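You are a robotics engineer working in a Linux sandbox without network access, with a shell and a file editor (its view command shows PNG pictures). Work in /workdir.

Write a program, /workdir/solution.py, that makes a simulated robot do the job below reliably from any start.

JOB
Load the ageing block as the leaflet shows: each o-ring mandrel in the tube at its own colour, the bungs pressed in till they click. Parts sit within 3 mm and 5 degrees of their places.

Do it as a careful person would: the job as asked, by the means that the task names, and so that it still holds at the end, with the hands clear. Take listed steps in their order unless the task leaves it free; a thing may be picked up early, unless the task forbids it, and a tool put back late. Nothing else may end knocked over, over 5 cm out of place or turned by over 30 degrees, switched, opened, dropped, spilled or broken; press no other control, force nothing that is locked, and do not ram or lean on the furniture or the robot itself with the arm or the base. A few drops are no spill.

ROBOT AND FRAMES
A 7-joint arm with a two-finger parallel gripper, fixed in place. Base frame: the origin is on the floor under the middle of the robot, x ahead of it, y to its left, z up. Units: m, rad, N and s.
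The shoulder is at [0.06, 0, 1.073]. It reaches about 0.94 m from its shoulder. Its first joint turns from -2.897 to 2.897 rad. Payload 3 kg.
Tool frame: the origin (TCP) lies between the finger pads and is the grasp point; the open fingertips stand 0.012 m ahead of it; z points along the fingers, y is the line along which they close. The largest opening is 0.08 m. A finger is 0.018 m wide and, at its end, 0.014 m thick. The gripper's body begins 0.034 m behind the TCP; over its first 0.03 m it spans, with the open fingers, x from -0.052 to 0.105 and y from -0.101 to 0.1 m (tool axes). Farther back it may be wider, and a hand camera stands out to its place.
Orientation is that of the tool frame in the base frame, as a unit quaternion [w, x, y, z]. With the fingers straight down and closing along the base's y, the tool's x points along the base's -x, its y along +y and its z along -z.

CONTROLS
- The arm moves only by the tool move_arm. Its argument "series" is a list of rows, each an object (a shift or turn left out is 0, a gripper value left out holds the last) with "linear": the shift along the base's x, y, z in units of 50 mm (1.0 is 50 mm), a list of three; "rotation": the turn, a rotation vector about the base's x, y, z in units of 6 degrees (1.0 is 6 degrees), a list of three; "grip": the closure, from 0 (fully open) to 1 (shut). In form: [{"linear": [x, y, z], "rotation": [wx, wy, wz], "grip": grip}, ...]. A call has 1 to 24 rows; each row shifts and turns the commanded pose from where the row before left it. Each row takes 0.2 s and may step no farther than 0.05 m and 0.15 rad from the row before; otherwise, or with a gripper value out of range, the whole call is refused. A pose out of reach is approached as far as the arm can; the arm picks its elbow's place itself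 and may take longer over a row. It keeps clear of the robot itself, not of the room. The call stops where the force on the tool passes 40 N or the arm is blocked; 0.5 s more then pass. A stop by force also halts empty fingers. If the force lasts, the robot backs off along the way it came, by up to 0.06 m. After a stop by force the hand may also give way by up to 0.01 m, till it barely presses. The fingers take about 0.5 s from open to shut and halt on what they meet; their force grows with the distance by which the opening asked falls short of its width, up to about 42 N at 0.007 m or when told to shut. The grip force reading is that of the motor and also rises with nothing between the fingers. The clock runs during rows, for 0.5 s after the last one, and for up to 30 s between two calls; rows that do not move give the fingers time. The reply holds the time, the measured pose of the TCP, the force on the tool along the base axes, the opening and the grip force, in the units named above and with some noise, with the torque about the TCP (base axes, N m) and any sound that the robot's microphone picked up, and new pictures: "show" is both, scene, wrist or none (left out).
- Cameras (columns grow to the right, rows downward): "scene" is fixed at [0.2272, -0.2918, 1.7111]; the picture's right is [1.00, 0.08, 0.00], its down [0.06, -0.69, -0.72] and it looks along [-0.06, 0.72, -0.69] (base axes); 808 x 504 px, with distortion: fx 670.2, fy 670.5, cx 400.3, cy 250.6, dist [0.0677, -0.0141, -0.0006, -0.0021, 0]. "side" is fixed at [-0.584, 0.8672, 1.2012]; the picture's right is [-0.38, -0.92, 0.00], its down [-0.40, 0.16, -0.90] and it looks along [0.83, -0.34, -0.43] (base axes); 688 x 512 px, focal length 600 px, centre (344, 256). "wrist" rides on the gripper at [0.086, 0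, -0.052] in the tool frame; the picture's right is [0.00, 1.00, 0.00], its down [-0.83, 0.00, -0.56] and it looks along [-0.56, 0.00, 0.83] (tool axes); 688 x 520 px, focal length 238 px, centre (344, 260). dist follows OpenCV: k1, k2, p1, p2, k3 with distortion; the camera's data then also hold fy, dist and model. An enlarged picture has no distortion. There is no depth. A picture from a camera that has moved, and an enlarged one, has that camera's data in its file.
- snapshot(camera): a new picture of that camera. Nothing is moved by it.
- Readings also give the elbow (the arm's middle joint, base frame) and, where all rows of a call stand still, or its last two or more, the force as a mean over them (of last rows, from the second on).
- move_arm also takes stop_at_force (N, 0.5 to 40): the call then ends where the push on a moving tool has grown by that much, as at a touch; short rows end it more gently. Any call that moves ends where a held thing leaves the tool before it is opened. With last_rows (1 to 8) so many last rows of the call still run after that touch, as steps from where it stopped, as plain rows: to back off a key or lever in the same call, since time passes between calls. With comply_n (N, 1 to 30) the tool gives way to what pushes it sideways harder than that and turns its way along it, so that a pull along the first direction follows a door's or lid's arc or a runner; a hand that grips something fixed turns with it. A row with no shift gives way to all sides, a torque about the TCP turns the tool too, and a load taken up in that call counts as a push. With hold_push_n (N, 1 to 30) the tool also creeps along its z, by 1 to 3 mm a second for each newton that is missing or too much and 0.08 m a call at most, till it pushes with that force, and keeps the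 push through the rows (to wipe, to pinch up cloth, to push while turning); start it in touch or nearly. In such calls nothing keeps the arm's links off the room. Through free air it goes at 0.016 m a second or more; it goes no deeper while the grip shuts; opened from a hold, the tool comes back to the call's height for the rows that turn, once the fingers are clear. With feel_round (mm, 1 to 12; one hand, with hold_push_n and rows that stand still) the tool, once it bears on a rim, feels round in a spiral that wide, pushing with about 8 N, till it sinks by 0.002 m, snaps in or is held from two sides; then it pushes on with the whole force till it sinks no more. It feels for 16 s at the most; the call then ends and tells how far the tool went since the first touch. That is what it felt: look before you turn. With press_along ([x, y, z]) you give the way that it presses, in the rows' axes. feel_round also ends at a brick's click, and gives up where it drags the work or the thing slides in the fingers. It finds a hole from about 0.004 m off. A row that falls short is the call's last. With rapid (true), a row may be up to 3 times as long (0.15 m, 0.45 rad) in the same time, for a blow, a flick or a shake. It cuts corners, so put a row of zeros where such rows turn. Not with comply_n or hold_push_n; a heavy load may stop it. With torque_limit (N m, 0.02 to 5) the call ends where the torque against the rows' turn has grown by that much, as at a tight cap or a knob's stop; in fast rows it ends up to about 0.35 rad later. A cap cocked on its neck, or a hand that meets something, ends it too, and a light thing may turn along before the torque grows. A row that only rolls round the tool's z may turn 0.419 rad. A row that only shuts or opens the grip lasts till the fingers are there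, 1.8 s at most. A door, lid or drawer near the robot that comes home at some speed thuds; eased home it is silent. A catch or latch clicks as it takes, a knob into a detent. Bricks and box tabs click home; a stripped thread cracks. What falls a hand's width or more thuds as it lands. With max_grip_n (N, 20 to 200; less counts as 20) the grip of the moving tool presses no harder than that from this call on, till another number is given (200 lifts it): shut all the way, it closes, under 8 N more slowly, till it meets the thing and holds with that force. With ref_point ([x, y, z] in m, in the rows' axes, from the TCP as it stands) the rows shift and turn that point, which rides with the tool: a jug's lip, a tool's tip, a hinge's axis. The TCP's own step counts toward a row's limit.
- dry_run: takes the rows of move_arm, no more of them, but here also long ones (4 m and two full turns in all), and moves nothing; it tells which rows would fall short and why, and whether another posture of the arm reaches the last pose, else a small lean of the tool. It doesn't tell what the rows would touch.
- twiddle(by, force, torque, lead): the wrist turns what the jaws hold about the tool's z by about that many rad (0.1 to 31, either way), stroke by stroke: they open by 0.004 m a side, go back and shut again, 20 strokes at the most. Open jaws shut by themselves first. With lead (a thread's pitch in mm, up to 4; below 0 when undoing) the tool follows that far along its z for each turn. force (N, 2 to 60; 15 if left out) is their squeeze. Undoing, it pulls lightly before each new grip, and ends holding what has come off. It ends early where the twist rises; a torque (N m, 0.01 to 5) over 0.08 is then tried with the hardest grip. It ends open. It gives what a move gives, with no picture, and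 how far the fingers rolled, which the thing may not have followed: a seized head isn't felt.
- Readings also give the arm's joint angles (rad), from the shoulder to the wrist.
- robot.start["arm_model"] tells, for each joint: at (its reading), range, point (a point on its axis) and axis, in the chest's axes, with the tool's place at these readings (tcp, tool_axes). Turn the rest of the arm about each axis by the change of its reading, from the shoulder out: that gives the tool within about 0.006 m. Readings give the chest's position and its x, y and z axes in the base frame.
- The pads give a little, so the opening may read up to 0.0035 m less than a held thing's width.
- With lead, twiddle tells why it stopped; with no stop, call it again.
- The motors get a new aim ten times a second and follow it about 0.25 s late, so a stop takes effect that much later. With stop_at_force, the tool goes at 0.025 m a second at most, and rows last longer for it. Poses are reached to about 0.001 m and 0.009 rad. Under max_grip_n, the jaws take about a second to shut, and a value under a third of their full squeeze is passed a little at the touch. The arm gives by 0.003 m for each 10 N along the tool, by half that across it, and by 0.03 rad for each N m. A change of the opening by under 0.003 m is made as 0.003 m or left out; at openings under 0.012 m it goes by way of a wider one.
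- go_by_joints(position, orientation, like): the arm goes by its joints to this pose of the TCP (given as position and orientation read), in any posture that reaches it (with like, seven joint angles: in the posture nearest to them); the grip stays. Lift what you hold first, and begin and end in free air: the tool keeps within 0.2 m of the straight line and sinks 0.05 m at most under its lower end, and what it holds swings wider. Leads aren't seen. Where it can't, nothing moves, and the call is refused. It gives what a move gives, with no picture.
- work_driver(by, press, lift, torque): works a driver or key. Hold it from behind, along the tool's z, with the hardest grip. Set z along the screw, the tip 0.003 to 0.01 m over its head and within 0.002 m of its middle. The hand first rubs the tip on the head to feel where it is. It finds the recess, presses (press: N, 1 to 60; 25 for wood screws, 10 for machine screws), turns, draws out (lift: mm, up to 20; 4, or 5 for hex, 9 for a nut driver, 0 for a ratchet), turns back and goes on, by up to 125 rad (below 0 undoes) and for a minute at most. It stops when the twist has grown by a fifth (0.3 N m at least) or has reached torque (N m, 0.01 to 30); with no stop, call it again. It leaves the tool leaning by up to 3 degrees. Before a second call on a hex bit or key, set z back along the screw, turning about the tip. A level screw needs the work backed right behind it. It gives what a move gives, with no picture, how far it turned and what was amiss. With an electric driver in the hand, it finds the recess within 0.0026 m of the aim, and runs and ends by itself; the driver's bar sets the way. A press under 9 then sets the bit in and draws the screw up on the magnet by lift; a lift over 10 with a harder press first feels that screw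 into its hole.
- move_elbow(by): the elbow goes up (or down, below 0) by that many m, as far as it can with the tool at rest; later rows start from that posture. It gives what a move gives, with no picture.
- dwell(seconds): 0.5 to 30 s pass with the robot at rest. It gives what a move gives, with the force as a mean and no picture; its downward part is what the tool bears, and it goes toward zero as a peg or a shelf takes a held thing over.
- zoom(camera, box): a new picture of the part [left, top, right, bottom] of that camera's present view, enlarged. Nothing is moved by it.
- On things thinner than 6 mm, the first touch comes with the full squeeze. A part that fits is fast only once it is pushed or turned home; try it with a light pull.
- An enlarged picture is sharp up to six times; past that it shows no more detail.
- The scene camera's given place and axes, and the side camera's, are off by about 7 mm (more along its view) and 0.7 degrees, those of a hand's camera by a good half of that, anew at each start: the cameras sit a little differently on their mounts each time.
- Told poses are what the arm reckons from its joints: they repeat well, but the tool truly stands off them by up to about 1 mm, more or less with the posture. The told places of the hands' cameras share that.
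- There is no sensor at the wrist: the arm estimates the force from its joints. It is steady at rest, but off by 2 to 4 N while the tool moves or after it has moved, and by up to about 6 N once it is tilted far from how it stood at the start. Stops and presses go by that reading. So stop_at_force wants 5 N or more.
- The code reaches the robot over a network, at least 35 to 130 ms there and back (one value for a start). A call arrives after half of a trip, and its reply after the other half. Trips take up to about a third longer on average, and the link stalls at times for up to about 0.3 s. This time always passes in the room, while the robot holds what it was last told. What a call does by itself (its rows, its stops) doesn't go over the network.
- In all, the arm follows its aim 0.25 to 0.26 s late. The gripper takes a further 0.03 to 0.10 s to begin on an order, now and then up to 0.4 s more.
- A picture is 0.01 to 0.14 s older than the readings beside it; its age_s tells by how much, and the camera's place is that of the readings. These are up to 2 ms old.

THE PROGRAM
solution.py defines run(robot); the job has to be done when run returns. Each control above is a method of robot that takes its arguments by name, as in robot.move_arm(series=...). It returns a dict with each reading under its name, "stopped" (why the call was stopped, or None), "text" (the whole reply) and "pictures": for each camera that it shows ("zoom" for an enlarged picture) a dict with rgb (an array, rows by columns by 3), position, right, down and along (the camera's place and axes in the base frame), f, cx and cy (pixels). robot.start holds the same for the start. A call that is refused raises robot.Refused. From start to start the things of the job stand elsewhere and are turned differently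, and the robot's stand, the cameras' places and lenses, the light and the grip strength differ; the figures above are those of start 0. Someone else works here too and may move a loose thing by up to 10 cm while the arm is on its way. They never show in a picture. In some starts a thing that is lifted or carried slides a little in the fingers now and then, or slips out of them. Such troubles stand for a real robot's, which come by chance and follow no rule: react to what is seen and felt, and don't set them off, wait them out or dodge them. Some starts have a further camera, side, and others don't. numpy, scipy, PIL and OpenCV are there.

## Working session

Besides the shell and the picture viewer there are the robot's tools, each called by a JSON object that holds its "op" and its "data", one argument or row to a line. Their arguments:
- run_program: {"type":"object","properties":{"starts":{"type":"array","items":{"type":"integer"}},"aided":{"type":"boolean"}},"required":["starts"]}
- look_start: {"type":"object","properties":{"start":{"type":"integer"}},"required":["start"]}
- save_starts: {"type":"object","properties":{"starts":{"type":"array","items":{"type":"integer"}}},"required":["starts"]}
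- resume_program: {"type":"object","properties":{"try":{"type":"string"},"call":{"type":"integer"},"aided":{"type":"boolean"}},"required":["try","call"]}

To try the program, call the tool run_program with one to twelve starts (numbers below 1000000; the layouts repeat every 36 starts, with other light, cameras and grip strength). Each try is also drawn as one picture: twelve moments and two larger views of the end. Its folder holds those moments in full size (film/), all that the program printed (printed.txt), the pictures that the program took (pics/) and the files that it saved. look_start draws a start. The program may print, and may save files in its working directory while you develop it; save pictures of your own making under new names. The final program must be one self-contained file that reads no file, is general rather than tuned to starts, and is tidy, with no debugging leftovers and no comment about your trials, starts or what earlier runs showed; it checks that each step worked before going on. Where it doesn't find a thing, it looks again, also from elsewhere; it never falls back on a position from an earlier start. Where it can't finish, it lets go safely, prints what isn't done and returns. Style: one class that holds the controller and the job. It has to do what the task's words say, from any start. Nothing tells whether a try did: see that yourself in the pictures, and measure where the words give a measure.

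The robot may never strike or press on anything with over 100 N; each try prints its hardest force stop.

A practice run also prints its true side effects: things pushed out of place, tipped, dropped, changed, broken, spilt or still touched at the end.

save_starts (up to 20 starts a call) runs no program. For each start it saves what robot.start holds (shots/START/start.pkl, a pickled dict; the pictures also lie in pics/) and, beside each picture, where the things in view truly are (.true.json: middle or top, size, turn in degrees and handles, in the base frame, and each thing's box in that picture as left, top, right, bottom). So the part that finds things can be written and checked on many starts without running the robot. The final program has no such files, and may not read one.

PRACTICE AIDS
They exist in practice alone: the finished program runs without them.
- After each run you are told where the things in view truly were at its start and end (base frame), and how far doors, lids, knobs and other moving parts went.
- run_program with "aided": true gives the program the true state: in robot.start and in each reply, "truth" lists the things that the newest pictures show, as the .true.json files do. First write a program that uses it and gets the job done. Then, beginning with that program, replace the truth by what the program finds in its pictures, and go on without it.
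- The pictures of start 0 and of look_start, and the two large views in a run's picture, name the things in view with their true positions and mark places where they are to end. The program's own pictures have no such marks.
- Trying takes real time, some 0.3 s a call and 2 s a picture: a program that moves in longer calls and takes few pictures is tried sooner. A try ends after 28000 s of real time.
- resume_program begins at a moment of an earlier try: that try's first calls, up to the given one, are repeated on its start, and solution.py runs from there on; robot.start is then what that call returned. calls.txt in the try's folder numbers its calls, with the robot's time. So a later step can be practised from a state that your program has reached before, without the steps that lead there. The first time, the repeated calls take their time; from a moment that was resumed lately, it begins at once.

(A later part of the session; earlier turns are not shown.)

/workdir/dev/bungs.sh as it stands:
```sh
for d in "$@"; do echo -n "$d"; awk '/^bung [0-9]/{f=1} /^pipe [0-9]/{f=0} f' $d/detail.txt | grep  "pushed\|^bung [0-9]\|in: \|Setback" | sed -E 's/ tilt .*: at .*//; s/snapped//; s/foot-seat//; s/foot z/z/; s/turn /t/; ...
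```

{"op": "run_program", "data": {
  "starts": [46,81,82,83,84,85],
  "aided": true
}}

```text
start 46: the program ran to its end; ended at 389 s after 267 calls; force stops 0; side effects: none; picture: runs/032_start46/film.png
truly, at the start (base frame, m): ageing block middle [0.166, 0.63, 0.757], turned -25.0 degrees; ageing tube middle [-0.205, 0.72, 0.772], turned -78.0 degrees; ageing tube middle [-0.184, 0.616, 0.772], turned 54.0 degrees; ageing tube middle [0.009, 0.726, 0.772], turned 153.0 degrees; ageing tube middle [-0.043, 0.673, 0.776], turned 42.0 degrees; o-ring mandrel middle [0.331, 0.413, 0.762], turned 10.0 degrees; o-ring mandrel middle [0.202, 0.377, 0.762], turned -81.0 degrees; o-ring mandrel middle [0.321, 0.35, 0.762], turned 21.0 degrees; o-ring mandrel middle [0.308, 0.294, 0.762], turned 56.0 degrees; vent pipe middle [0.256, 0.494, 0.766], turned 22.0 degrees; vent pipe middle [0.273, 0.452, 0.766], turned 22.0 degrees; vent pipe middle [0.298, 0.512, 0.766], turned 22.0 degrees; vent pipe middle [0.316, 0.469, 0.766], turned 22.0 degrees; bored bung middle [0.001, 0.593, 0.742], turned -78.0 degrees; bored bung middle [0.027, 0.477, 0.742], turned -10.0 degrees; bored bung middle [0.085, 0.525, 0.742], turned 178.0 degrees
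truly, at the end (base frame, m): ageing block middle [0.166, 0.63, 0.757], turned -25.0 degrees; ageing tube middle [0.248, 0.601, 0.787], turned 37.0 degrees; ageing tube middle [0.144, 0.65, 0.787], turned 84.0 degrees; ageing tube middle [0.196, 0.626, 0.787], turned -143.0 degrees; ageing tube middle [0.093, 0.674, 0.787], turned 104.0 degrees; o-ring mandrel middle [0.331, 0.413, 0.762], turned 10.0 degrees; o-ring mandrel middle [0.202, 0.377, 0.762], turned -81.0 degrees; o-ring mandrel middle [0.321, 0.35, 0.762], turned 21.0 degrees; o-ring mandrel middle [0.308, 0.294, 0.762], turned 56.0 degrees; vent pipe middle [0.256, 0.494, 0.766], turned 22.0 degrees; vent pipe middle [0.273, 0.452, 0.766], turned 22.0 degrees; vent pipe middle [0.298, 0.512, 0.766], turned 22.0 degrees; vent pipe middle [0.316, 0.469, 0.766], turned 22.0 degrees; bored bung middle [0.248, 0.601, 0.83], turned 127.0 degrees; bored bung middle [0.144, 0.65, 0.83], turned 84.0 degrees; bored bung middle [0.093, 0.674, 0.83], turned -76.0 degrees
[174] Setback: a bung isn't where it was.
loaded 8 clicked 4 calls 267 real 484

start 81: the program ran to its end; ended at 427 s after 284 calls; force stops 0; side effects: none; picture: runs/032_start81/film.png
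truly, at the start (base frame, m): ageing block middle [0.632, 0.249, 0.757], turned -118.0 degrees; ageing tube middle [0.458, 0.514, 0.772], turned -28.0 degrees; ageing tube middle [0.494, 0.346, 0.772], turned -132.0 degrees; ageing tube middle [0.645, 0.642, 0.772], turned -14.0 degrees; ageing tube middle [0.591, 0.432, 0.776], turned 6.0 degrees; o-ring mandrel middle [0.466, -0.03, 0.762], turned 66.0 degrees; o-ring mandrel middle [0.422, 0.066, 0.762], turned -81.0 degrees; o-ring mandrel middle [0.527, -0.056, 0.762], turned 127.0 degrees; o-ring mandrel middle [0.476, -0.119, 0.762], turned -165.0 degrees; vent pipe middle [0.592, 0.066, 0.766], turned -13.0 degrees; vent pipe middle [0.582, 0.022, 0.766], turned -13.0 degrees; vent pipe middle [0.637, 0.056, 0.766], turned -13.0 degrees; vent pipe middle [0.627, 0.011, 0.766], turned -13.0 degrees; bored bung middle [0.499, 0.26, 0.742], turned 150.0 degrees; bored bung middle [0.433, 0.32, 0.742], turned 170.0 degrees; bored bung middle [0.51, 0.094, 0.742], turned -1.0 degrees
truly, at the end (base frame, m): ageing block middle [0.632, 0.249, 0.757], turned -118.0 degrees; ageing tube middle [0.626, 0.219, 0.787], turned 1.0 degrees; ageing tube middle [0.653, 0.27, 0.787], turned -98.0 degrees; ageing tube middle [0.6, 0.169, 0.787], turned 48.0 degrees; ageing tube middle [0.679, 0.321, 0.787], turned -156.0 degrees; o-ring mandrel middle [0.466, -0.03, 0.762], turned 66.0 degrees; o-ring mandrel middle [0.422, 0.066, 0.762], turned -81.0 degrees; o-ring mandrel middle [0.527, -0.056, 0.762], turned 127.0 degrees; o-ring mandrel middle [0.476, -0.119, 0.762], turned -165.0 degrees; vent pipe middle [0.592, 0.066, 0.766], turned -13.0 degrees; vent pipe middle [0.582, 0.022, 0.766], turned -13.0 degrees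; vent pipe middle [0.637, 0.056, 0.766], turned -13.0 degrees; vent pipe middle [0.627, 0.011, 0.766], turned -13.0 degrees; bored bung middle [0.653, 0.27, 0.83], turned -98.0 degrees; bored bung middle [0.6, 0.169, 0.83], turned 138.0 degrees; bored bung middle [0.626, 0.219, 0.83], turned 91.0 degrees
[124] Setback: the bung slipped out of the fingers.
loaded 8 clicked 4 calls 284 real 526

start 82: the program ran to its end; ended at 331 s after 239 calls; force stops 0; side effects: none; picture: runs/032_start82/film.png
truly, at the start (base frame, m): ageing block middle [0.166, 0.63, 0.757], turned -25.0 degrees; ageing tube middle [-0.205, 0.72, 0.772], turned -78.0 degrees; ageing tube middle [-0.184, 0.616, 0.772], turned 54.0 degrees; ageing tube middle [0.009, 0.726, 0.772], turned 153.0 degrees; ageing tube middle [-0.043, 0.673, 0.776], turned 42.0 degrees; o-ring mandrel middle [0.331, 0.413, 0.762], turned 10.0 degrees; o-ring mandrel middle [0.202, 0.377, 0.762], turned -81.0 degrees; o-ring mandrel middle [0.321, 0.35, 0.762], turned 21.0 degrees; o-ring mandrel middle [0.308, 0.294, 0.762], turned 56.0 degrees; vent pipe middle [0.256, 0.494, 0.766], turned 22.0 degrees; vent pipe middle [0.273, 0.452, 0.766], turned 22.0 degrees; vent pipe middle [0.298, 0.512, 0.766], turned 22.0 degrees; vent pipe middle [0.316, 0.469, 0.766], turned 22.0 degrees; bored bung middle [0.001, 0.593, 0.742], turned -78.0 degrees; bored bung middle [0.027, 0.477, 0.742], turned -10.0 degrees; bored bung middle [0.085, 0.525, 0.742], turned 178.0 degrees
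truly, at the end (base frame, m): ageing block middle [0.166, 0.63, 0.757], turned -25.0 degrees; ageing tube middle [0.248, 0.601, 0.787], turned -53.0 degrees; ageing tube middle [0.144, 0.65, 0.787], turned 66.0 degrees; ageing tube middle [0.196, 0.626, 0.787], turned -97.0 degrees; ageing tube middle [0.093, 0.675, 0.787], turned 104.0 degrees; o-ring mandrel middle [0.331, 0.413, 0.762], turned 10.0 degrees; o-ring mandrel middle [0.202, 0.377, 0.762], turned -81.0 degrees; o-ring mandrel middle [0.321, 0.35, 0.762], turned 21.0 degrees; o-ring mandrel middle [0.308, 0.294, 0.762], turned 56.0 degrees; vent pipe middle [0.256, 0.494, 0.766], turned 22.0 degrees; vent pipe middle [0.273, 0.452, 0.766], turned 22.0 degrees; vent pipe middle [0.298, 0.512, 0.766], turned 22.0 degrees; vent pipe middle [0.316, 0.469, 0.766], turned 22.0 degrees; bored bung middle [0.248, 0.601, 0.83], turned 37.0 degrees; bored bung middle [0.196, 0.626, 0.83], turned 83.0 degrees; bored bung middle [0.093, 0.675, 0.83], turned -76.0 degrees

loaded 8 clicked 4 calls 239 real 442

start 83: the program ran to its end; ended at 397 s after 264 calls; force stops 0; side effects: none; picture: runs/032_start83/film.png
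truly, at the start (base frame, m): ageing block middle [0.731, 0.227, 0.757], turned -85.0 degrees; ageing tube middle [0.611, 0.597, 0.772], turned -107.0 degrees; ageing tube middle [0.476, 0.49, 0.772], turned 15.0 degrees; ageing tube middle [0.746, 0.548, 0.772], turned 100.0 degrees; ageing tube middle [0.535, 0.345, 0.772], turned 122.0 degrees; o-ring mandrel middle [0.75, 0.043, 0.762], turned 166.0 degrees; o-ring mandrel middle [0.559, -0.029, 0.762], turned -69.0 degrees; o-ring mandrel middle [0.654, -0.069, 0.762], turned 23.0 degrees; o-ring mandrel middle [0.487, -0.068, 0.762], turned 75.0 degrees; vent pipe middle [0.572, 0.073, 0.766], turned 0.0 degrees; vent pipe middle [0.572, 0.027, 0.766], turned 0.0 degrees; vent pipe middle [0.618, 0.073, 0.766], turned 0.0 degrees; vent pipe middle [0.618, 0.027, 0.766], turned 0.0 degrees; bored bung middle [0.527, 0.28, 0.742], turned -130.0 degrees; bored bung middle [0.589, 0.193, 0.742], turned -75.0 degrees; bored bung middle [0.498, 0.162, 0.742], turned -66.0 degrees
truly, at the end (base frame, m): ageing block middle [0.732, 0.227, 0.757], turned -85.0 degrees; ageing tube middle [0.743, 0.199, 0.787], turned 68.0 degrees; ageing tube middle [0.733, 0.313, 0.787], turned 121.0 degrees; ageing tube middle [0.748, 0.143, 0.787], turned -85.0 degrees; ageing tube middle [0.737, 0.256, 0.787], turned -130.0 degrees; o-ring mandrel middle [0.75, 0.043, 0.762], turned 166.0 degrees; o-ring mandrel middle [0.559, -0.029, 0.762], turned -69.0 degrees; o-ring mandrel middle [0.654, -0.069, 0.762], turned 23.0 degrees; o-ring mandrel middle [0.487, -0.068, 0.762], turned 75.0 degrees; vent pipe middle [0.572, 0.073, 0.766], turned 0.0 degrees; vent pipe middle [0.572, 0.027, 0.766], turned 0.0 degrees; vent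 pipe middle [0.618, 0.073, 0.766], turned 0.0 degrees; vent pipe middle [0.618, 0.027, 0.766], turned 0.0 degrees; bored bung middle [0.743, 0.199, 0.83], turned 68.0 degrees; bored bung middle [0.733, 0.313, 0.83], turned 121.0 degrees; bored bung middle [0.737, 0.256, 0.83], turned 50.0 degrees

loaded 8 clicked 4 calls 264 real 507

start 84: the program ran to its end; ended at 373 s after 256 calls; force stops 0; side effects: none; picture: runs/032_start84/film.png
truly, at the start (base frame, m): ageing block middle [0.31, 0.566, 0.757], turned -22.0 degrees; ageing tube middle [-0.06, 0.671, 0.772], turned 123.0 degrees; ageing tube middle [0.008, 0.528, 0.772], turned 161.0 degrees; ageing tube middle [0.19, 0.689, 0.772], turned 27.0 degrees; ageing tube middle [0.149, 0.653, 0.772], turned -109.0 degrees; o-ring mandrel middle [0.426, 0.273, 0.762], turned -80.0 degrees; o-ring mandrel middle [0.266, 0.291, 0.762], turned 50.0 degrees; o-ring mandrel middle [0.511, 0.418, 0.762], turned -37.0 degrees; o-ring mandrel middle [0.354, 0.233, 0.762], turned 114.0 degrees; vent pipe middle [0.357, 0.378, 0.766], turned 35.0 degrees; vent pipe middle [0.384, 0.34, 0.766], turned 35.0 degrees; vent pipe middle [0.395, 0.405, 0.766], turned 35.0 degrees; vent pipe middle [0.421, 0.367, 0.766], turned 35.0 degrees; bored bung middle [0.095, 0.46, 0.742], turned 39.0 degrees; bored bung middle [0.171, 0.491, 0.742], turned -173.0 degrees; bored bung middle [0.267, 0.435, 0.742], turned 168.0 degrees
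truly, at the end (base frame, m): ageing block middle [0.31, 0.566, 0.757], turned -22.0 degrees; ageing tube middle [0.234, 0.606, 0.787], turned -108.0 degrees; ageing tube middle [0.34, 0.563, 0.787], turned -45.0 degrees; ageing tube middle [0.287, 0.585, 0.787], turned 128.0 degrees; ageing tube middle [0.393, 0.542, 0.787], turned -77.0 degrees; o-ring mandrel middle [0.426, 0.273, 0.762], turned -80.0 degrees; o-ring mandrel middle [0.266, 0.291, 0.762], turned 50.0 degrees; o-ring mandrel middle [0.511, 0.418, 0.762], turned -37.0 degrees; o-ring mandrel middle [0.354, 0.233, 0.762], turned 114.0 degrees; vent pipe middle [0.357, 0.378, 0.766], turned 35.0 degrees; vent pipe middle [0.384, 0.34, 0.766], turned 35.0 degrees; vent pipe middle [0.395, 0.405, 0.766], turned 35.0 degrees; vent pipe middle [0.421, 0.367, 0.766], turned 35.0 degrees; bored bung middle [0.34, 0.563, 0.83], turned -135.0 degrees; bored bung middle [0.287, 0.585, 0.83], turned -52.0 degrees; bored bung middle [0.393, 0.542, 0.83], turned -77.0 degrees

loaded 8 clicked 4 calls 256 real 473

start 85: the program ran to its end; ended at 334 s after 222 calls; force stops 0; side effects: none; picture: runs/032_start85/film.png
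truly, at the start (base frame, m): ageing block middle [0.566, -0.31, 0.757], turned -146.0 degrees; ageing tube middle [0.727, 0.074, 0.772], turned 63.0 degrees; ageing tube middle [0.576, 0.034, 0.772], turned -74.0 degrees; ageing tube middle [0.617, 0.076, 0.772], turned 61.0 degrees; ageing tube middle [0.596, -0.112, 0.772], turned 47.0 degrees; o-ring mandrel middle [0.418, -0.507, 0.762], turned 115.0 degrees; o-ring mandrel middle [0.281, -0.291, 0.762], turned -38.0 degrees; o-ring mandrel middle [0.263, -0.373, 0.762], turned 33.0 degrees; o-ring mandrel middle [0.302, -0.439, 0.762], turned 156.0 degrees; vent pipe middle [0.367, -0.236, 0.766], turned -47.0 degrees; vent pipe middle [0.333, -0.268, 0.766], turned -47.0 degrees; vent pipe middle [0.398, -0.27, 0.766], turned -47.0 degrees; vent pipe middle [0.364, -0.301, 0.766], turned -47.0 degrees; bored bung middle [0.474, -0.096, 0.742], turned 109.0 degrees; bored bung middle [0.539, -0.174, 0.742], turned 8.0 degrees; bored bung middle [0.412, -0.172, 0.742], turned -175.0 degrees
truly, at the end (base frame, m): ageing block middle [0.566, -0.311, 0.757], turned -146.0 degrees; ageing tube middle [0.5, -0.366, 0.787], turned 114.0 degrees; ageing tube middle [0.548, -0.334, 0.787], turned -37.0 degrees; ageing tube middle [0.595, -0.302, 0.787], turned 97.0 degrees; ageing tube middle [0.642, -0.27, 0.787], turned 88.0 degrees; o-ring mandrel middle [0.418, -0.507, 0.762], turned 115.0 degrees; o-ring mandrel middle [0.281, -0.291, 0.762], turned -38.0 degrees; o-ring mandrel middle [0.263, -0.373, 0.762], turned 33.0 degrees; o-ring mandrel middle [0.302, -0.439, 0.762], turned 156.0 degrees; vent pipe middle [0.367, -0.236, 0.766], turned -47.0 degrees; vent pipe middle [0.333, -0.268, 0.766],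 turned -47.0 degrees; vent pipe middle [0.398, -0.27, 0.766], turned -47.0 degrees; vent pipe middle [0.364, -0.301, 0.766], turned -47.0 degrees; bored bung middle [0.595, -0.302, 0.83], turned -173.0 degrees; bored bung middle [0.642, -0.27, 0.83], turned 88.0 degrees; bored bung middle [0.548, -0.334, 0.83], turned -37.0 degrees

loaded 8 clicked 4 calls 222 real 431
```

```bash
cd /workdir && bash dev/bungs.sh runs/032_* | sed 's/pushed: //g'
```

```text
runs/032_start46
bung 0; in: t22 [0.1 0.7 8.8] w324; from 5.7 [ 2. -0. 4.]; p25 z -0.3 t108 SNAP F24.7;
bung 1; in: t27 [-0.1 0. 5.8] w316; from 5.7 [-0. 1. -0.]; p25 z -3.6 t112 SNAP F22.2;
bung 2;!! Setback: a bung isn't where it was.;
bung 2; in: t32 [0.7 1.3 6. ] w324; from 5.9 [-1. 0. -0.]; p25 z -1.8 t117 SNAP F23.4;
bung 3; in: t37 [ 0. -0.9 5.6] w3; from 6.4 [ 0. 1. -0.]; p25 z 4.0 t122 - F24.2; from 6.2 [0. 1. 0.]; p30 z -2.5 t123 SNAP F16.8;[174] Setback: a bung isn't where it was.;

runs/032_start81
bung 0;!! Setback: the bung slipped out of the fingers.;
bung 0; in: t-18 [0.1 0.9 8.6] w31; from 5.4 [-1. -0. 4.]; p25 z 3.5 t68 - F23.6; from 5.5 [-0. 0. -2.]; p30 z 1.0 t67 - F28.3; from 5.7 [-1. 0. -4.]; p30 z -6.3 t67 SNAP F15.1;
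bung 1; in: t-5 [-0.3 -0.1 6.3] w299; from 6.1 [-2. 0. -1.]; p25 z -0.3 t80 SNAP F10.5;
bung 2; in: t-1 [0.3 0.1 6.4] w313; from 6.1 [-2. 0. -1.]; p25 z 0.0 t84 SNAP F10.3;
bung 3; in: t13 [ 0.3 -0. 9.8] w299; from 6.4 [-2. 1. 3.]; p25 z 0.1 t98 SNAP F21.3;[124] Setback: the bung slipped out of the fingers.;

runs/032_start82
bung 0; in: t23 [0.1 0.7 8.9] w321; from 5.6 [2. 1. 3.]; p25 z 0.1 t108 SNAP F14.5;
bung 1; in: t27 [-0.4 0.3 5.8] w319; from 5.4 [0. 0. 0.]; p25 z -2.4 t112 SNAP F19.9;
bung 2; from 10.3 [2. 1. 0.]; p8 z 10.3 t32 - F7.7; from 10.8 [1. 2. 0.]; p8 z 6.4 t32 - F4.7; in: t32 [-0.3 -0.7 6.4] w3; from 6.0 [1. 1. 3.]; p25 z -0.0 t118 SNAP F24.5;
bung 3; in: t38 [0.6 0.2 6.6] w3; from 6.6 [1. 1. 0.]; p25 z -0.3 t122 SNAP F23.4;

runs/032_start83
bung 0; in: t25 [-0.7 0.4 6.5] w318; from 5.9 [-1. 0. -0.]; p25 z 2.9 t110 - F23.7; from 6.0 [-0. -0. 0.]; p30 z -5.9 t110 SNAP F30.3;
bung 1; in: t29 [ 0.3 -0.5 8.3] w318; from 6.1 [-1. -1. 5.]; p25 z -0.6 t114 SNAP F24.9;
bung 2; in: t33 [1.2 1.2 9.1] w3; from 5.8 [-2. -2. 5.]; p25 z 1.8 t118 - F20.5; from 5.9 [-2. 0. -0.]; p30 z -1.8 t118 SNAP F14.2;
bung 3; in: t39 [2.3 0.1 9.7] w318; from 8.7 [-2. 2. 12.]; p25 z 5.8 t124 - F24.2; from 6.6 [-2. -1. 1.]; p30 z -1.7 t124 SNAP F18.5;

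runs/032_start84
bung 0; in: t-44 [-0.2 0.4 6.1] w322; from 5.9 [-1. 0. -0.]; p25 z 3.8 t41 - F24.9; from 6.1 [-1. -0. -2.]; p30 z -2.7 t42 SNAP F24.7;
bung 1; from 10.4 [-0. 1. -1.]; p8 z 9.1 t41 - F7.6; in: t41 [0.2 1. 9.1] w3; from 8.2 [-2. 0. 6.]; p25 z -0.3 t126 SNAP F23.0;
bung 2; in: t46 [-0.2 0.2 5.3] w318; from 6.5 [-0. 0. -0.]; p25 z 4.6 t131 - F23.6; from 6.1 [ 1. 0. -1.]; p30 z -3.1 t132 SNAP F30.1;
bung 3; in: t51 [0.4 0. 6. ] w322; from 6.2 [ 1. -1. -1.]; p25 z -0.7 t136 SNAP F22.9;

runs/032_start85
bung 0; in: t5 [ 0.4 -0.4 9. ] w298; from 5.2 [2. 2. 3.]; p25 z -0.5 t90 SNAP F8.4;
bung 1; in: t20 [-0.7 0.1 6.7] w298; from 5.5 [ 2. -2. -1.]; p25 z -0.8 t104 SNAP F25.1;
bung 2; in: t24 [-0. -0.5 6.7] w298; from 6.2 [ 3. 2. -1.]; p25 z -1.4 t109 SNAP F16.7;
bung 3; in: t30 [ 0.4 -1.4 10.1] w32; from 7.8 [0. 1. 3.]; p25 z -1.4 t115 SNAP F23.8;
```

```bash
cd /workdir; ls; wc -l src/*.py; cat mk.sh; ls dev; ls tries 2>/dev/null | tail
```

```text
dev
lay.py
mk.sh
pics
runs
shots
solution.py
src
src_old1
src_old2
src_old3
start0
   89 src/10_head.py
   50 src/15_parts.py
   56 src/20_geom.py
   93 src/30_view.py
   60 src/35_hand.py
  221 src/40_edges.py
  203 src/45_partfit.py
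  198 src/50_spot.py
  128 src/55_plan.py
  738 src/60_ctrl.py
    2 src/90_run.py
 1838 total
#!/bin/bash
cd /workdir
if [ "$1" = final ]; then cat src/*.py > solution.py; else cat $(ls src/*.py | grep -v 90_run) dev/wrap.py $@ > solution.py; fi
python3 -m pyflakes solution.py 2>/dev/null; python3 -c "import ast;ast.parse(open('solution.py').read())"; wc -l solution.py
ba.py
base.py
bungs.sh
cal.pkl
ed.py
held.py
lib.py
mkresume.py
mont.py
press.py
prof.py
show.py
states.pkl
t1.py
t10.py
t11.py
t12.py
t13.py
t14.py
t15.py
t2.py
t20.py
t21.py
t22.py
t23.py
t3.py
t30.py
t31.py
t32.py
t33.py
t4.py
t5.py
t6.py
t7.py
t8.py
t9.py
wrap.py
x0.npy
x_bung.py
x_drop.py
x_falls.py
```

```bash
cd /workdir; cat src/60_ctrl.py src/90_run.py
```

```text
class BlockLoader:
    """Drives the arm and does the job. A step that goes wrong raises RuntimeError and is tried anew."""

    def __init__(self, robot):
        self.robot = robot
        self.snapped = False
        self.note(robot.start)
        self.camera_axes = make_view(robot.start["pictures"]["wrist"]).axes @ self.tool[:3, :3]
        self.mount = np.zeros(6)
        self.bench, self.bench_colour = USUAL_BENCH_HEIGHT, None
        self.block = self.leaflet = None
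        self.holders, self.parts, self.bench_spots = {}, [], None
        self.held = self.grip = self.lost_at = None
        self.leads, self.dead_ends, self.doubted = [], [], []
        self.clicked = set()

    # Moving

    def note(self, reply):
        """Takes over the readings of a reply."""
        w, x, y, z = reply["orientation"]
        self.tool = make_pose(reply["position"], Rotation.from_quat([x, y, z, w]).as_matrix())
        self.opening, self.force, self.joints = reply["grip_width"], np.array(reply["force"]), reply["joint angles"]
        self.snapped |= any(sound in str(reply.get("heard")) for sound in ("snap", "click"))
        return reply

    def follow(self, poses, opening=None, from_row=0, **options):
        """Takes the tool through the poses; returns why it was stopped, if it was."""
        rows = rows_along(self.tool, poses)
        if opening is not None:
            rows[from_row]["grip"] = 1 - opening / FULL_OPENING
        for first in range(0, len(rows), 24):
            stopped = self.note(self.robot.move_arm(series=rows[first: first + 24], **options))["stopped"]
            if self.held and ("left the tool" in str(stopped) or self.opening < 0.5 * KINDS[self.held.kind].width):
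                kind, self.held, self.lost_at = self.held.kind, None, self.tool[:3, 3]
                raise RuntimeError(f"the {kind} slipped out of the fingers")
            if stopped:
                return stopped
        return None

    def glide(self, poses, opening=None, from_row=0):
        """Moves through free air and comes to rest."""
        stopped = self.follow(poses + poses[-1:] * 2, opening, from_row)
        if stopped:
            raise RuntimeError(stopped)

    def settle(self, goal):
        """Goes straight to a nearby pose, and corrects what the arm falls short by."""
        for _ in range(3):
            self.glide(line(self.tool, goal, 10 * MM))
            if np.linalg.norm((self.tool - goal)[:2, 3]) < 0.6 * MM:
                break
        if np.linalg.norm((self.tool - goal)[:3, 3]) > 6 * MM:
            raise RuntimeError("the arm fell short")

    def rise(self, height):
        self.glide(line(self.tool, raised(self.tool, height), 12 * MM))

    def lower(self, depth, step):
        """Goes straight down till the tool touches something; returns whether it did."""
        return bool(self.follow(line(self.tool, raised(self.tool, -depth), step), stop_at_force=8))

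    def lean_on(self, force):
        """Pushes straight down with a force for a moment, giving way to what pushes sideways."""
        self.follow([self.tool] * 6, hold_push_n=force, comply_n=2, press_along=[0, 0, -1])

    def push(self, forces, further=0.0):
        """Pushes with one force after the other, and then some way further, till something clicks; then eases off."""
        for force in forces:
            if not self.snapped:
                self.lean_on(force)
        if further and not self.snapped:
            self.follow(line(self.tool, raised(self.tool, -further), 1 * MM) + [raised(self.tool, -further)] * 2)
        self.lean_on(5)
        self.rise(2.5 * MM)

    def set_fingers(self, opening):
        self.follow([self.tool], opening)

    def obstacles(self, without=()):
        """Points on everything that is known to stand on the bench."""
        groups = [np.zeros((0, 3))]
        if self.leaflet:
            groups += [box_points(self.leaflet, 15 * MM, 5 * MM), box_points(block_box(self.block), 9 * MM)]
        groups += [box_points(holder, 9 * MM, 1 * MM) for holder in self.holders.values()]
        groups += [apply(part.pose, hull_points(part.kind)) for part in self.parts
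                   if not any(part is other for other in without)]
        return np.concatenate(groups)

    def travel(self, goal, opening=None):
        """Goes up, across at the least height at which the way is clear, and down to the goal."""
        obstacles, opening = self.obstacles(), None if self.held else opening

        def is_clear(tool):
            boxes = [hand_box(tool, max(self.opening, opening or 0))]
            boxes += [part_box(self.held.kind, tool @ self.grip)] if self.held else []
            return all(min(clearance(box, obstacles), height_over(box, self.bench)) > 12 * MM for box in boxes)

        for height in max(self.tool[2, 3], goal[2, 3]) + np.arange(0, 0.4, 0.015):
            start, end = (raised(pose, height - pose[2, 3]) for pose in (self.tool, goal))
            if all(map(is_clear, arc(start, end, 10 * MM))):
                break
        rise = line(self.tool, start, 25 * MM) + [start]
        self.glide(rise + arc(start, end, ROW_SHIFT) + [end] + line(end, goal, 25 * MM), opening, len(rise))
        if abs(self.joints[2]) > 0.35 and abs(self.joints[1]) > 0.2:
            self.note(self.robot.move_elbow(by=0.1))

    def can_reach(self, poses):
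        """Whether the arm can go to these poses, one after the other."""
        way = []
        for start, goal in zip([self.tool] + poses, poses):
            way += arc(start, goal, 0.15)[::-1][::6][::-1]
        return "every row is in reach" in self.robot.dry_run(series=rows_along(self.tool, way)[:24])["text"]

    # Looking

    def view_of(self, picture):
        view = hand_view(picture, self.tool, self.opening, self.mount)
        if self.held and self.held.kind != "tube":
            view.screens = [part_box(self.held.kind, self.tool @ self.grip)]
        return view

    def look(self):
        return self.view_of(self.robot.snapshot(camera="wrist")["pictures"]["wrist"])

    def zoom(self, middle, radius):
        """An enlarged picture of what lies within a radius of a point."""
        picture = self.robot.start["pictures"]["wrist"]
        local = self.camera_axes @ (apply(np.linalg.inv(self.tool), middle) - CAMERA_MOUNT - self.mount[:3])
        size, scale = np.array(picture["rgb"].shape[1::-1]), picture["f"] / max(local[2], 0.02)
        half = min(scale * radius, size[1] / 2)
        pixel = np.clip([picture["cx"], picture["cy"]] + scale * local[:2], half, size - half)
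        reply = self.robot.zoom(camera="wrist", box=[int(round(edge)) for edge in (*pixel - half, *pixel + half)])
        return self.view_of(reply["pictures"]["zoom"])

    def go_over(self, angle, radius):
        """Takes the hand high over the bench, to a bearing and distance from the shoulder."""
        position = SHOULDER * [1, 1, 0] + heading(angle) * np.clip(radius, 0.34, 0.74) + UP * (self.bench + OVERHEAD)
        self.travel(facing(position), FULL_OPENING)

    def look_from(self, angle, radius):
        self.go_over(angle, radius)
        return self.look()

    def circle(self, point):
        """Takes the camera round a point over the block, close by; yields at each stop."""
        obstacles = self.obstacles()
        for turn in np.array([0, 65, -65]) * DEG:
            goals = [facing(point + UP * height, turn, lean * DEG) for height in (0.11, 0.15, 0.2) for lean in (5, 25)]
            goal = next((goal for goal in goals if pose_cost(goal, FULL_OPENING, obstacles, self.bench) < np.inf), None)
            if goal is not None:
                self.travel(goal, FULL_OPENING)
                yield

    def find_block(self, use_hints):
        """Looks for the block where the fixed cameras suggest it, then all round the robot."""
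        top = self.bench + BLOCK_SIZE[2]
        hints = [spot_block(make_view(picture), top) for picture in self.robot.start["pictures"].values()]
        places = [polar(pose[:3, 3]) for likeness, pose in sorted(hints, key=lambda hint: -hint[0])
                  if use_hints and likeness > 0.5]
        places += [(angle * DEG, 0.55) for angle in (0, 45, 90, -45, -90)]
        for place in places:
            likeness, pose = spot_block(self.look_from(*place), top)
            if likeness > 0.6:
                self.block = pose
                return
        raise RuntimeError("the block is nowhere to be seen")

    def tour(self, swing):
        """Views of the bench from a near and a far arc."""
        angle, radius = polar(self.block[:3, 3])
        near, far = np.clip(radius - 0.2, 0.36, 0.44), radius + 0.03
        side = 1 if bearing(self.tool[:3, 3]) > angle else -1
        return [self.look_from(angle + side * share * swing, distance)
                for distance, share in ((near, 1), (near, 0), (near, -1), (far, -0.8), (far, 0), (far, 0.8))]

    def calibrate_camera(self):
        """Measures the block from several sides, and with that how the camera sits on the hand."""
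        middle, outward = self.block[:3, 3], heading(bearing(self.block[:3, 3]))
        views, poses = [], []
        for turn, lean, back, height in ((0, 0, 30, 170), (70, 0, 50, 150), (0, 25, 80, 150), (-70, 0, 50, 150),
                                         (0, -15, 30, 140)):
            goal = facing(middle - outward * back * MM + UP * height * MM, turn * DEG, lean * DEG)
            if pose_cost(goal, FULL_OPENING, self.obstacles(), self.bench) < np.inf:
                self.travel(goal)
                view = self.zoom(middle, 0.105)
                pose, support = fit_block(view, self.block, 16 * MM, loose=True)
                if support > 0.6:
                    views.append(view)
                    poses.append(pose)
        if len(views) < 3:
            raise RuntimeError("the block can't be measured")
        mount, block = calibrate(views, poses)
        if min(edge_support(view, unhidden(view, block_edges(), block), block[None], 0.25 * MM)[0] for view in views) < 0.6:
            raise RuntimeError("the views of the block don't agree")
        self.mount, self.block, self.bench = mount, block, block[2, 3] - BLOCK_SIZE[2]

    def loaded(self, kind=None, station=None):
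        return [part for part in self.parts if part.station is not None
                and kind in (None, part.kind) and station in (None, part.station)]

    def block_bounds(self):
        """A box round the block with all that is in it."""
        box = block_box(self.block)
        box.high[2] = max([top_of(part)[2] - self.block[2, 3] for part in self.loaded()], default=0.0)
        return box

    def fit_loaded_block(self, view, pose, reach):
        """The block's pose near a given one, from what the parts in it leave to be seen."""
        move = pose @ np.linalg.inv(self.block)
        screens = [part_box(part.kind, move @ part.pose) for part in self.loaded() if part.kind != "tube"]
        view = Record(**{**vars(view), "screens": view.screens + screens})
        return fit_block(view, pose, reach, [station for station in range(4) if not self.loaded("tube", station)])

    def measure_block(self, view):
        """Follows the block, with what is in it, if it has been moved; returns whether the view shows it."""
        pose, support = self.fit_loaded_block(view, self.block, 4 * MM)
        if support < 0.55:
            likeness, spotted = spot_block(view, self.block[2, 3])
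            if likeness > 0.4:
                pose, support = self.fit_loaded_block(view, spotted, 10 * MM)
        if support < 0.55:
            return False
        for part in self.loaded():
            part.pose = pose @ np.linalg.inv(self.block) @ part.pose
        self.block = pose
        return True

    def read_bench(self, views):
        """Finds the leaflet, the holders and the standing parts in the views; notes leads to the other parts."""
        views = sorted(views, key=lambda view: np.linalg.norm(view.eye - self.block[:3, 3]))
        further = (self.look() for _ in self.circle(self.block[:3, 3] + UP * 0.06))
        if not any(map(self.measure_block, itertools.chain(views, further))):
            raise RuntimeError("the block is no longer to be seen")
        self.leaflet = spot_leaflet(views, self.bench_colour, self.block)
        chart = make_chart(views, self.bench_colour, self.block[:3, 3], 0.6, self.bench, [self.block_bounds(), self.leaflet])
        loose, self.parts = [part for part in self.parts if part.station is None], self.loaded()
        self.find_holders(chart)
        standing = [part for sort in self.missing() for part in self.spot_upright(chart, *sort)]
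        standing += [confirm_part(views, part, 3 * MM) for part in loose if tilt_of(part.pose) > 10 * DEG]
        self.adopt(part for part in standing if part.score > SURE[part.kind].afar and not self.is_dead_end(middle_of(part)))
        fallen = [part for sort in self.missing() for part in spot_fallen(chart, *sort, self.is_free)]
        self.leads = sorted(standing + fallen, key=lambda part: -part.score / SURE[part.kind].close)

    def find_holders(self, chart):
        former, self.holders = self.holders, {}

        def may_stand(point):
            return self.is_in_area(point) and all(box_distance(box, point) > 25 * MM for box in self.holders.values())

        for name in HOLDER_WIDTHS:
            holder = spot_holder(chart, name, former.get(name), may_stand) or former.get(name)
            if holder:
                self.holders[name] = holder

    def search(self):
        """Looks closely at the best leads, round where a part was lost and at the block, till no part is missing."""
        leads = (middle_of(lead) for lead in self.leads if (lead.kind, lead.colour) in self.missing()
                 and self.is_free(middle_of(lead)) and not self.is_dead_end(middle_of(lead)))
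        lost = [] if self.lost_at is None else [self.lost_at]
        around = [point + heading(angle * DEG) * 0.13 for point in lost for angle in (0, 90, 180, 270)]
        for place in itertools.chain(lost, itertools.islice(leads, 3), around, [self.block[:3, 3]]):
            if not self.missing():
                break
            self.dead_ends = [other for other in self.dead_ends if np.linalg.norm((other - place)[:2]) > 50 * MM]
            if not self.inspect(np.array([*place[:2], self.bench])):
                self.dead_ends.append(place)

    def is_dead_end(self, point):
        return any(np.linalg.norm((point - other)[:2]) < 25 * MM for other in self.dead_ends)

    def inspect(self, point):
        """Looks for missing parts in enlarged pictures of the bench round a point; returns whether it found one."""
        views, count, (angle, radius) = [], len(self.parts), polar(point)
        for aside, ahead in ((0.0, 0.06), (0.16, -0.04), (0.0, -0.14), (-0.16, -0.04)):
            self.go_over(angle + aside / radius, radius + ahead)
            views.append(self.zoom(point + UP * 20 * MM, 0.115))
            views[-1].screens.append(block_box(self.block))
< truncated lines 279-453 >
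...tation] if kind == "mandrel" else None
        candidates = [part for part in self.parts if (part.kind, part.colour, part.station) == (kind, colour, None)]
        if not candidates:
            raise RuntimeError(f"no {kind} is to be seen")
        for goal, tight in ((station, False), (None, False), (None, True)):
            options = []
            for lean in LEANS:
                if options and min(option[0] for option in options) < 16 * (1 - np.cos(lean)):
                    break
                options += self.grasp_options(candidates, lean, goal, tight)
            options = cheapest(options)
            for _, part, tool, opening, release in options[:3] + options[3:60:4]:
                if self.can_reach([raised(tool, 0.05), tool, raised(release, 0.08), release]):
                    return part, np.linalg.inv(part.pose) @ tool, opening
        raise RuntimeError(f"no {kind} can be reached")

    def grasp_options(self, candidates, lean, station, tight):
        """Grasps with this lean that lead to the station or, without one, to the bench.

        Each has its cost, the part, the tool's pose, the fingers' opening and the pose for letting go.
        """
        options, ends = [], {}
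        for part in candidates:
            obstacles, itself = self.obstacles([part]), apply(part.pose, hull_points(part.kind))
            fitting = []
            for tool in grasps(part, lean, self.bench, tight):
                opening = width_between(tool, itself) + (TIGHT_GAP if tight else GRASP_GAP)
                if clearance(hand_box(tool, FULL_OPENING), itself) > 3 * MM:
                    fitting.append((pose_cost(tool, opening, obstacles, self.bench), tool, opening))
            for cost, tool, opening in cheapest(fitting)[: 3 if station is None else None]:
                grip = between_pads(np.linalg.inv(tool) @ part.pose)
                key = tuple(grip.round(2).flat)
                if key not in ends:
                    ends[key] = (self.parkings(part.kind, grip, obstacles) if station is None
                                 else self.placings(part.kind, station, grip))
                options += [(cost + end[0], part, tool, opening, end[1]) for end in ends[key][:1]]
        return options

    # Handling

    def pick(self, part, hold, opening):
        """Takes a part with the tool at the pose `hold` in the part's frame, coming with the fingers that far open."""
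        model = KINDS[part.kind]

        def grasp():
            return off_floor(part.pose @ hold, self.bench)

        above = 28 * MM - height_over(tip_box(grasp(), model.width), apply(part.pose, hull_points(part.kind))[:, 2].max())
        self.travel(raised(grasp(), above), opening)
        self.check_bench(self.look())
        self.measure(part, 8 * MM, 0.85 if is_lying(part.pose) else 1.0)
        self.settle(raised(grasp(), above - 20 * MM))
        if self.lower(self.tool[2, 3] - grasp()[2, 3], 5 * MM) and self.tool[2, 3] > grasp()[2, 3] + 2 * MM:
            raise RuntimeError(f"the fingers met something on the way to the {part.kind}")
        self.settle(grasp())
        self.measure(part, 3 * MM, 0.7)
        if np.linalg.norm((self.tool - grasp())[:2, 3]) > 1.2 * MM:
            self.settle(grasp())
        grip = np.linalg.inv(self.tool) @ part.pose
        self.set_fingers(0.0)
        if not 0.65 * model.width < self.opening < 2 * model.radius + 2 * MM:
            self.set_fingers(opening)
            raise RuntimeError(f"the fingers didn't close on the {part.kind}")
        self.forget(part)
        self.held, self.grip, self.snapped, part.station = part, between_pads(grip), False, None

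    def put_down(self):
        """Puts the held part back where it stood or, if it was picked up lying, down on open bench."""
        part, model = self.held, KINDS[self.held.kind]
        for _ in range(3):
            back = [(part.pose @ np.linalg.inv(self.grip), part.pose)]
            others = [option[1:] for option in self.parkings(part.kind, self.grip, self.obstacles())[:20]]
            options = back + others if tilt_of(part.pose) < 5 * DEG else others + back
            release, rest = next((option for option in options if self.can_reach([raised(option[0], 0.05), option[0]])), back[0])
            pose = release @ self.grip
            self.travel(raised(release, 40 * MM))
            self.sight(self.tool[:3, 3])
            if np.abs(release @ self.grip - pose)[:3, 2].max() < 8 * DEG:
                break
        release = pose @ np.linalg.inv(self.grip)
        release = raised(release, max(0.0, 2 * MM - height_over(hand_box(release, model.width), self.bench)))
        self.settle(raised(release, 25 * MM))
        self.lower(25 * MM, 2.5 * MM)
        self.held, part.pose = None, rest
        self.set_fingers(self.opening + GRASP_GAP)
        self.parts.append(part)
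        self.rise(model.length + 30 * MM)

    def fetch(self, kind, station):
        """Gets a part into the fingers so that it can be set into the station."""
        for _ in range(4):
            self.pick(*self.choose_grasp(kind, station))
            if self.placings(kind, station, self.grip):
                return
            self.put_down()
        raise RuntimeError(f"the {kind} can't be held so that it goes in")

    def sight(self, point):
        """Measures how the part sits in the fingers, in a picture that also shows a point; returns that view."""
        ends = np.vstack([apply(self.tool @ self.grip, [[0, 0, 0], UP * KINDS[self.held.kind].length]), point])
        middle = (ends.min(0) + ends.max(0)) / 2
        view = self.zoom(middle, np.linalg.norm(ends - middle, axis=1).max() + 20 * MM)
        screens, view.screens = view.screens, []
        self.grip = follow_grip(view, self.held, self.grip)
        view.screens = [part_box(self.held.kind, self.tool @ self.grip) for _ in screens]
        return view

    def find_entry(self, station):
        """The middle of the opening that the held part goes into, or None where that isn't in its place."""
        kind = self.held.kind
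        entry = self.seat(kind, station) + UP * (KINDS[kind].entry - KINDS[kind].seat)
        view = self.sight(entry)
        if kind == "tube":
            pose, support = self.fit_loaded_block(view, self.block, 3 * MM)
            found, sure = apply(pose, [STATION_X[station], HOLE_Y, 0]), 0.5
        else:
            under = self.loaded("bung" if kind == "pipe" else "tube", station)[0]
            pose, support = fit_seated(view, under, self.block)
            found, sure = apply(pose, UP * KINDS[under.kind].length), SURE[under.kind].seated
        return found if support > sure and np.linalg.norm((found - entry)[:2]) < 4.5 * MM else None

    def approach(self, station):
        """Carries the held part over its station; returns the middle of the opening that it goes into."""
        kind, model = self.held.kind, KINDS[self.held.kind]
        for attempt in range(4):
            placings = self.placings(kind, station, self.grip)
            release = next((tool for _, tool in placings[3 * attempt // 2:] or placings if self.can_reach([tool])), None)
            if release is None:
                raise RuntimeError(f"there is no room for the hand at the {STATIONS[station]} station")
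            planned = (release @ self.grip)[:3, 3]
            self.travel(raised(release, self.block[2, 3] + model.entry + 28 * MM - planned[2]))
            self.measure_block(self.look())
            if np.linalg.norm((self.seat(kind, station) - planned)[:2]) < 5 * MM:
                entry = self.find_entry(station)
                if entry is not None and tilt_of(release @ self.grip) < 8 * DEG:
                    return entry
        raise RuntimeError(f"the {STATIONS[station]} station isn't where it was")

    def over_seat(self, station):
        """Where the held part's foot is, from its seat."""
        return (self.tool @ self.grip)[:3, 3] - self.seat(self.held.kind, station)

    def is_in(self, station):
        """Whether the held part's foot has passed the opening that it goes into."""
        model, offset = KINDS[self.held.kind], self.over_seat(station)
        return np.hypot(*offset[:2]) < 8 * MM and offset[2] < model.entry - model.seat - 1.8 * MM

    def insert(self, station):
        """Lowers the held part into its station, trying a little aside where it catches on the rim."""
        kind, entry = self.held.kind, self.approach(station)
        for nudge in NUDGES:
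            self.glide(line(self.tool, plumb(self.tool, self.grip, entry + UP * 7 * MM), 10 * MM))
            self.sight(entry)
            yaw = yaw_of(self.tool @ self.grip)
            self.settle(plumb(self.tool, self.grip, entry + UP * 5 * MM + apply(make_pose([0, 0, 0], UP * yaw), [*nudge, 0])))
            release = self.release_pose(kind, station, self.grip, yaw)[2, 3]
            self.lower(self.tool[2, 3] - release + {"mandrel": 0.0, "bung": -TWIST_HEIGHT}.get(kind, 3 * MM), 2.5 * MM)
            if kind == "bung" and not self.is_in(station):
                self.push([8])
            if self.is_in(station) if kind == "bung" else self.tool[2, 3] - release < 3 * MM:
                return
            self.rise(max(entry[2] + 7 * MM - (self.tool @ self.grip)[2, 3], 5 * MM))
        raise RuntimeError(f"the {kind} won't go in")

    def press(self, station):
        """Twists the held bung in the tube's mouth and pushes it, with a new grip each time, till it clicks."""
        start, obstacles = raised(self.tool, -self.over_seat(station)[2]), self.obstacles(self.loaded(station=station))
        opening = KINDS["bung"].width + RELEASE_GAP

        def twisted(angle, height=0.0):
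            return raised(shifted(start, (start @ self.grip)[:3, 3], turn_about(UP, angle)[None])[0], height)

        def room(side):
            fits = [pose_cost(twisted(side * angle), opening, obstacles, self.bench) < np.inf
                    for angle in np.arange(5 * DEG, TWIST + 1 * DEG, 5 * DEG)]
            angle = side * np.cumprod(fits).sum() * 5 * DEG
            while abs(angle) > 10 * DEG and not self.can_reach([twisted(angle)]):
                angle *= 0.7
            return angle

        def turn(begin, end, height):
            self.glide([twisted(angle, height) for angle in np.linspace(begin, end, int(abs(end - begin) / ROW_TURN) + 2)])

        back, forth = sorted((room(-1), room(1)), key=abs)
        back = np.clip(back, forth - TWIST, forth + TWIST)
        for count, (forces, further) in enumerate(PUSHES):
            if self.snapped:
                return
            if count:
                self.set_fingers(opening)
                turn(forth, back, self.over_seat(station)[2])
                self.set_fingers(0.0)
            turn(back if count else 0.0, forth, TWIST_HEIGHT)
            self.push(forces, further)

    def regrip(self, station):
        """Takes hold of a bung that stands in its tube."""
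        part, obstacles = self.loaded("bung", station)[0], self.obstacles(self.loaded(station=station))
        opening = KINDS["bung"].width + GRASP_GAP
        options = cheapest((pose_cost(tool, opening, obstacles, self.bench), tool)
                           for lean in LEANS[:5] for tool in grasps(part, lean, self.bench))
        tool = next((tool for _, tool in options[:20] if self.can_reach([tool])), None)
        if tool is None:
            raise RuntimeError("the bung can't be reached")
        self.pick(part, np.linalg.inv(part.pose) @ tool, opening)

    def let_go(self, station):
        """Opens the fingers, draws them off and checks that the part sits in its place."""
        kind, self.held = self.held.kind, None
        if kind == "bung" and self.snapped:
            self.clicked.add(station)
        self.set_fingers(KINDS[kind].width + RELEASE_GAP)
        top = self.block[2, 3] + max(KINDS[kind].entry, KINDS[kind].seat + KINDS[kind].length)
        self.rise(top + 45 * MM - self.tool[2, 3])
        if not self.is_seated(kind, station):
            raise RuntimeError(f"the {kind} isn't seen in its place")

    # The job

    def is_done(self, kind, station):
        return bool(self.loaded(kind, station)) and (kind != "bung" or station in self.clicked)

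    def recover(self, kind, station, attempt):
        """After a setback: looks into the station and maps the bench anew, every other time with an empty hand."""
        if self.held and (self.is_in(station) or attempt % 2 == 0):
            self.free_hand(attempt, station)
        if not self.held:
            for part in self.loaded(kind, station):
                self.forget(part)
            for _ in self.circle(self.seat("bung", station)):
                self.measure_block(self.look())
                if self.is_seated(kind, station):
                    return
        self.read_bench(self.tour((24 + 6 * (attempt % 3)) * DEG))
        self.search()

    def load(self, attempt, kind, station):
        """Sets one part into a station."""
        if attempt:
            self.recover(kind, station, attempt)
        if self.is_done(kind, station):
            return
        if self.loaded(kind, station):
            self.regrip(station)
        elif not self.held:
            self.fetch(kind, station)
        if not self.is_in(station):
            self.insert(station)
        if kind == "bung":
            self.press(station)
        self.let_go(station)
        if not self.is_done(kind, station):
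            raise RuntimeError("the bung didn't click")

    def free_hand(self, attempt, station):
        if self.held and self.is_in(station):
            self.let_go(station)
        elif self.held:
            self.put_down()

    def withdraw(self, attempt):
        self.go_over(bearing(self.tool[:3, 3]), 0.45 - 0.05 * attempt)

    def persist(self, tries, step, *arguments):
        """Tries a step, which is told the attempt's number, till it works; returns whether it did."""
        for attempt in range(tries):
            try:
                step(attempt, *arguments)
                return True
            except (RuntimeError, self.robot.Refused) as trouble:
                print(f"Setback: {trouble}.")
        return False

    def do_job(self):
        """Works through the leaflet's steps; a station whose step can't be done is left as it is from then on."""
        undone = {}
        if self.persist(4, self.get_bearings):
            for kind, station in itertools.product(KINDS, range(4)):
                if station not in undone and (self.held or not self.persist(7, self.load, kind, station)):
                    undone[station] = kind
                    self.persist(3, self.free_hand, station)
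        else:
            undone = dict.fromkeys(range(4), "tube")
        self.persist(3, self.withdraw)
        for station, kind in undone.items():
            print(f"Not done: the {STATIONS[station]} station, from its {kind} on.")
def run(robot):
    BlockLoader(robot).do_job()
```

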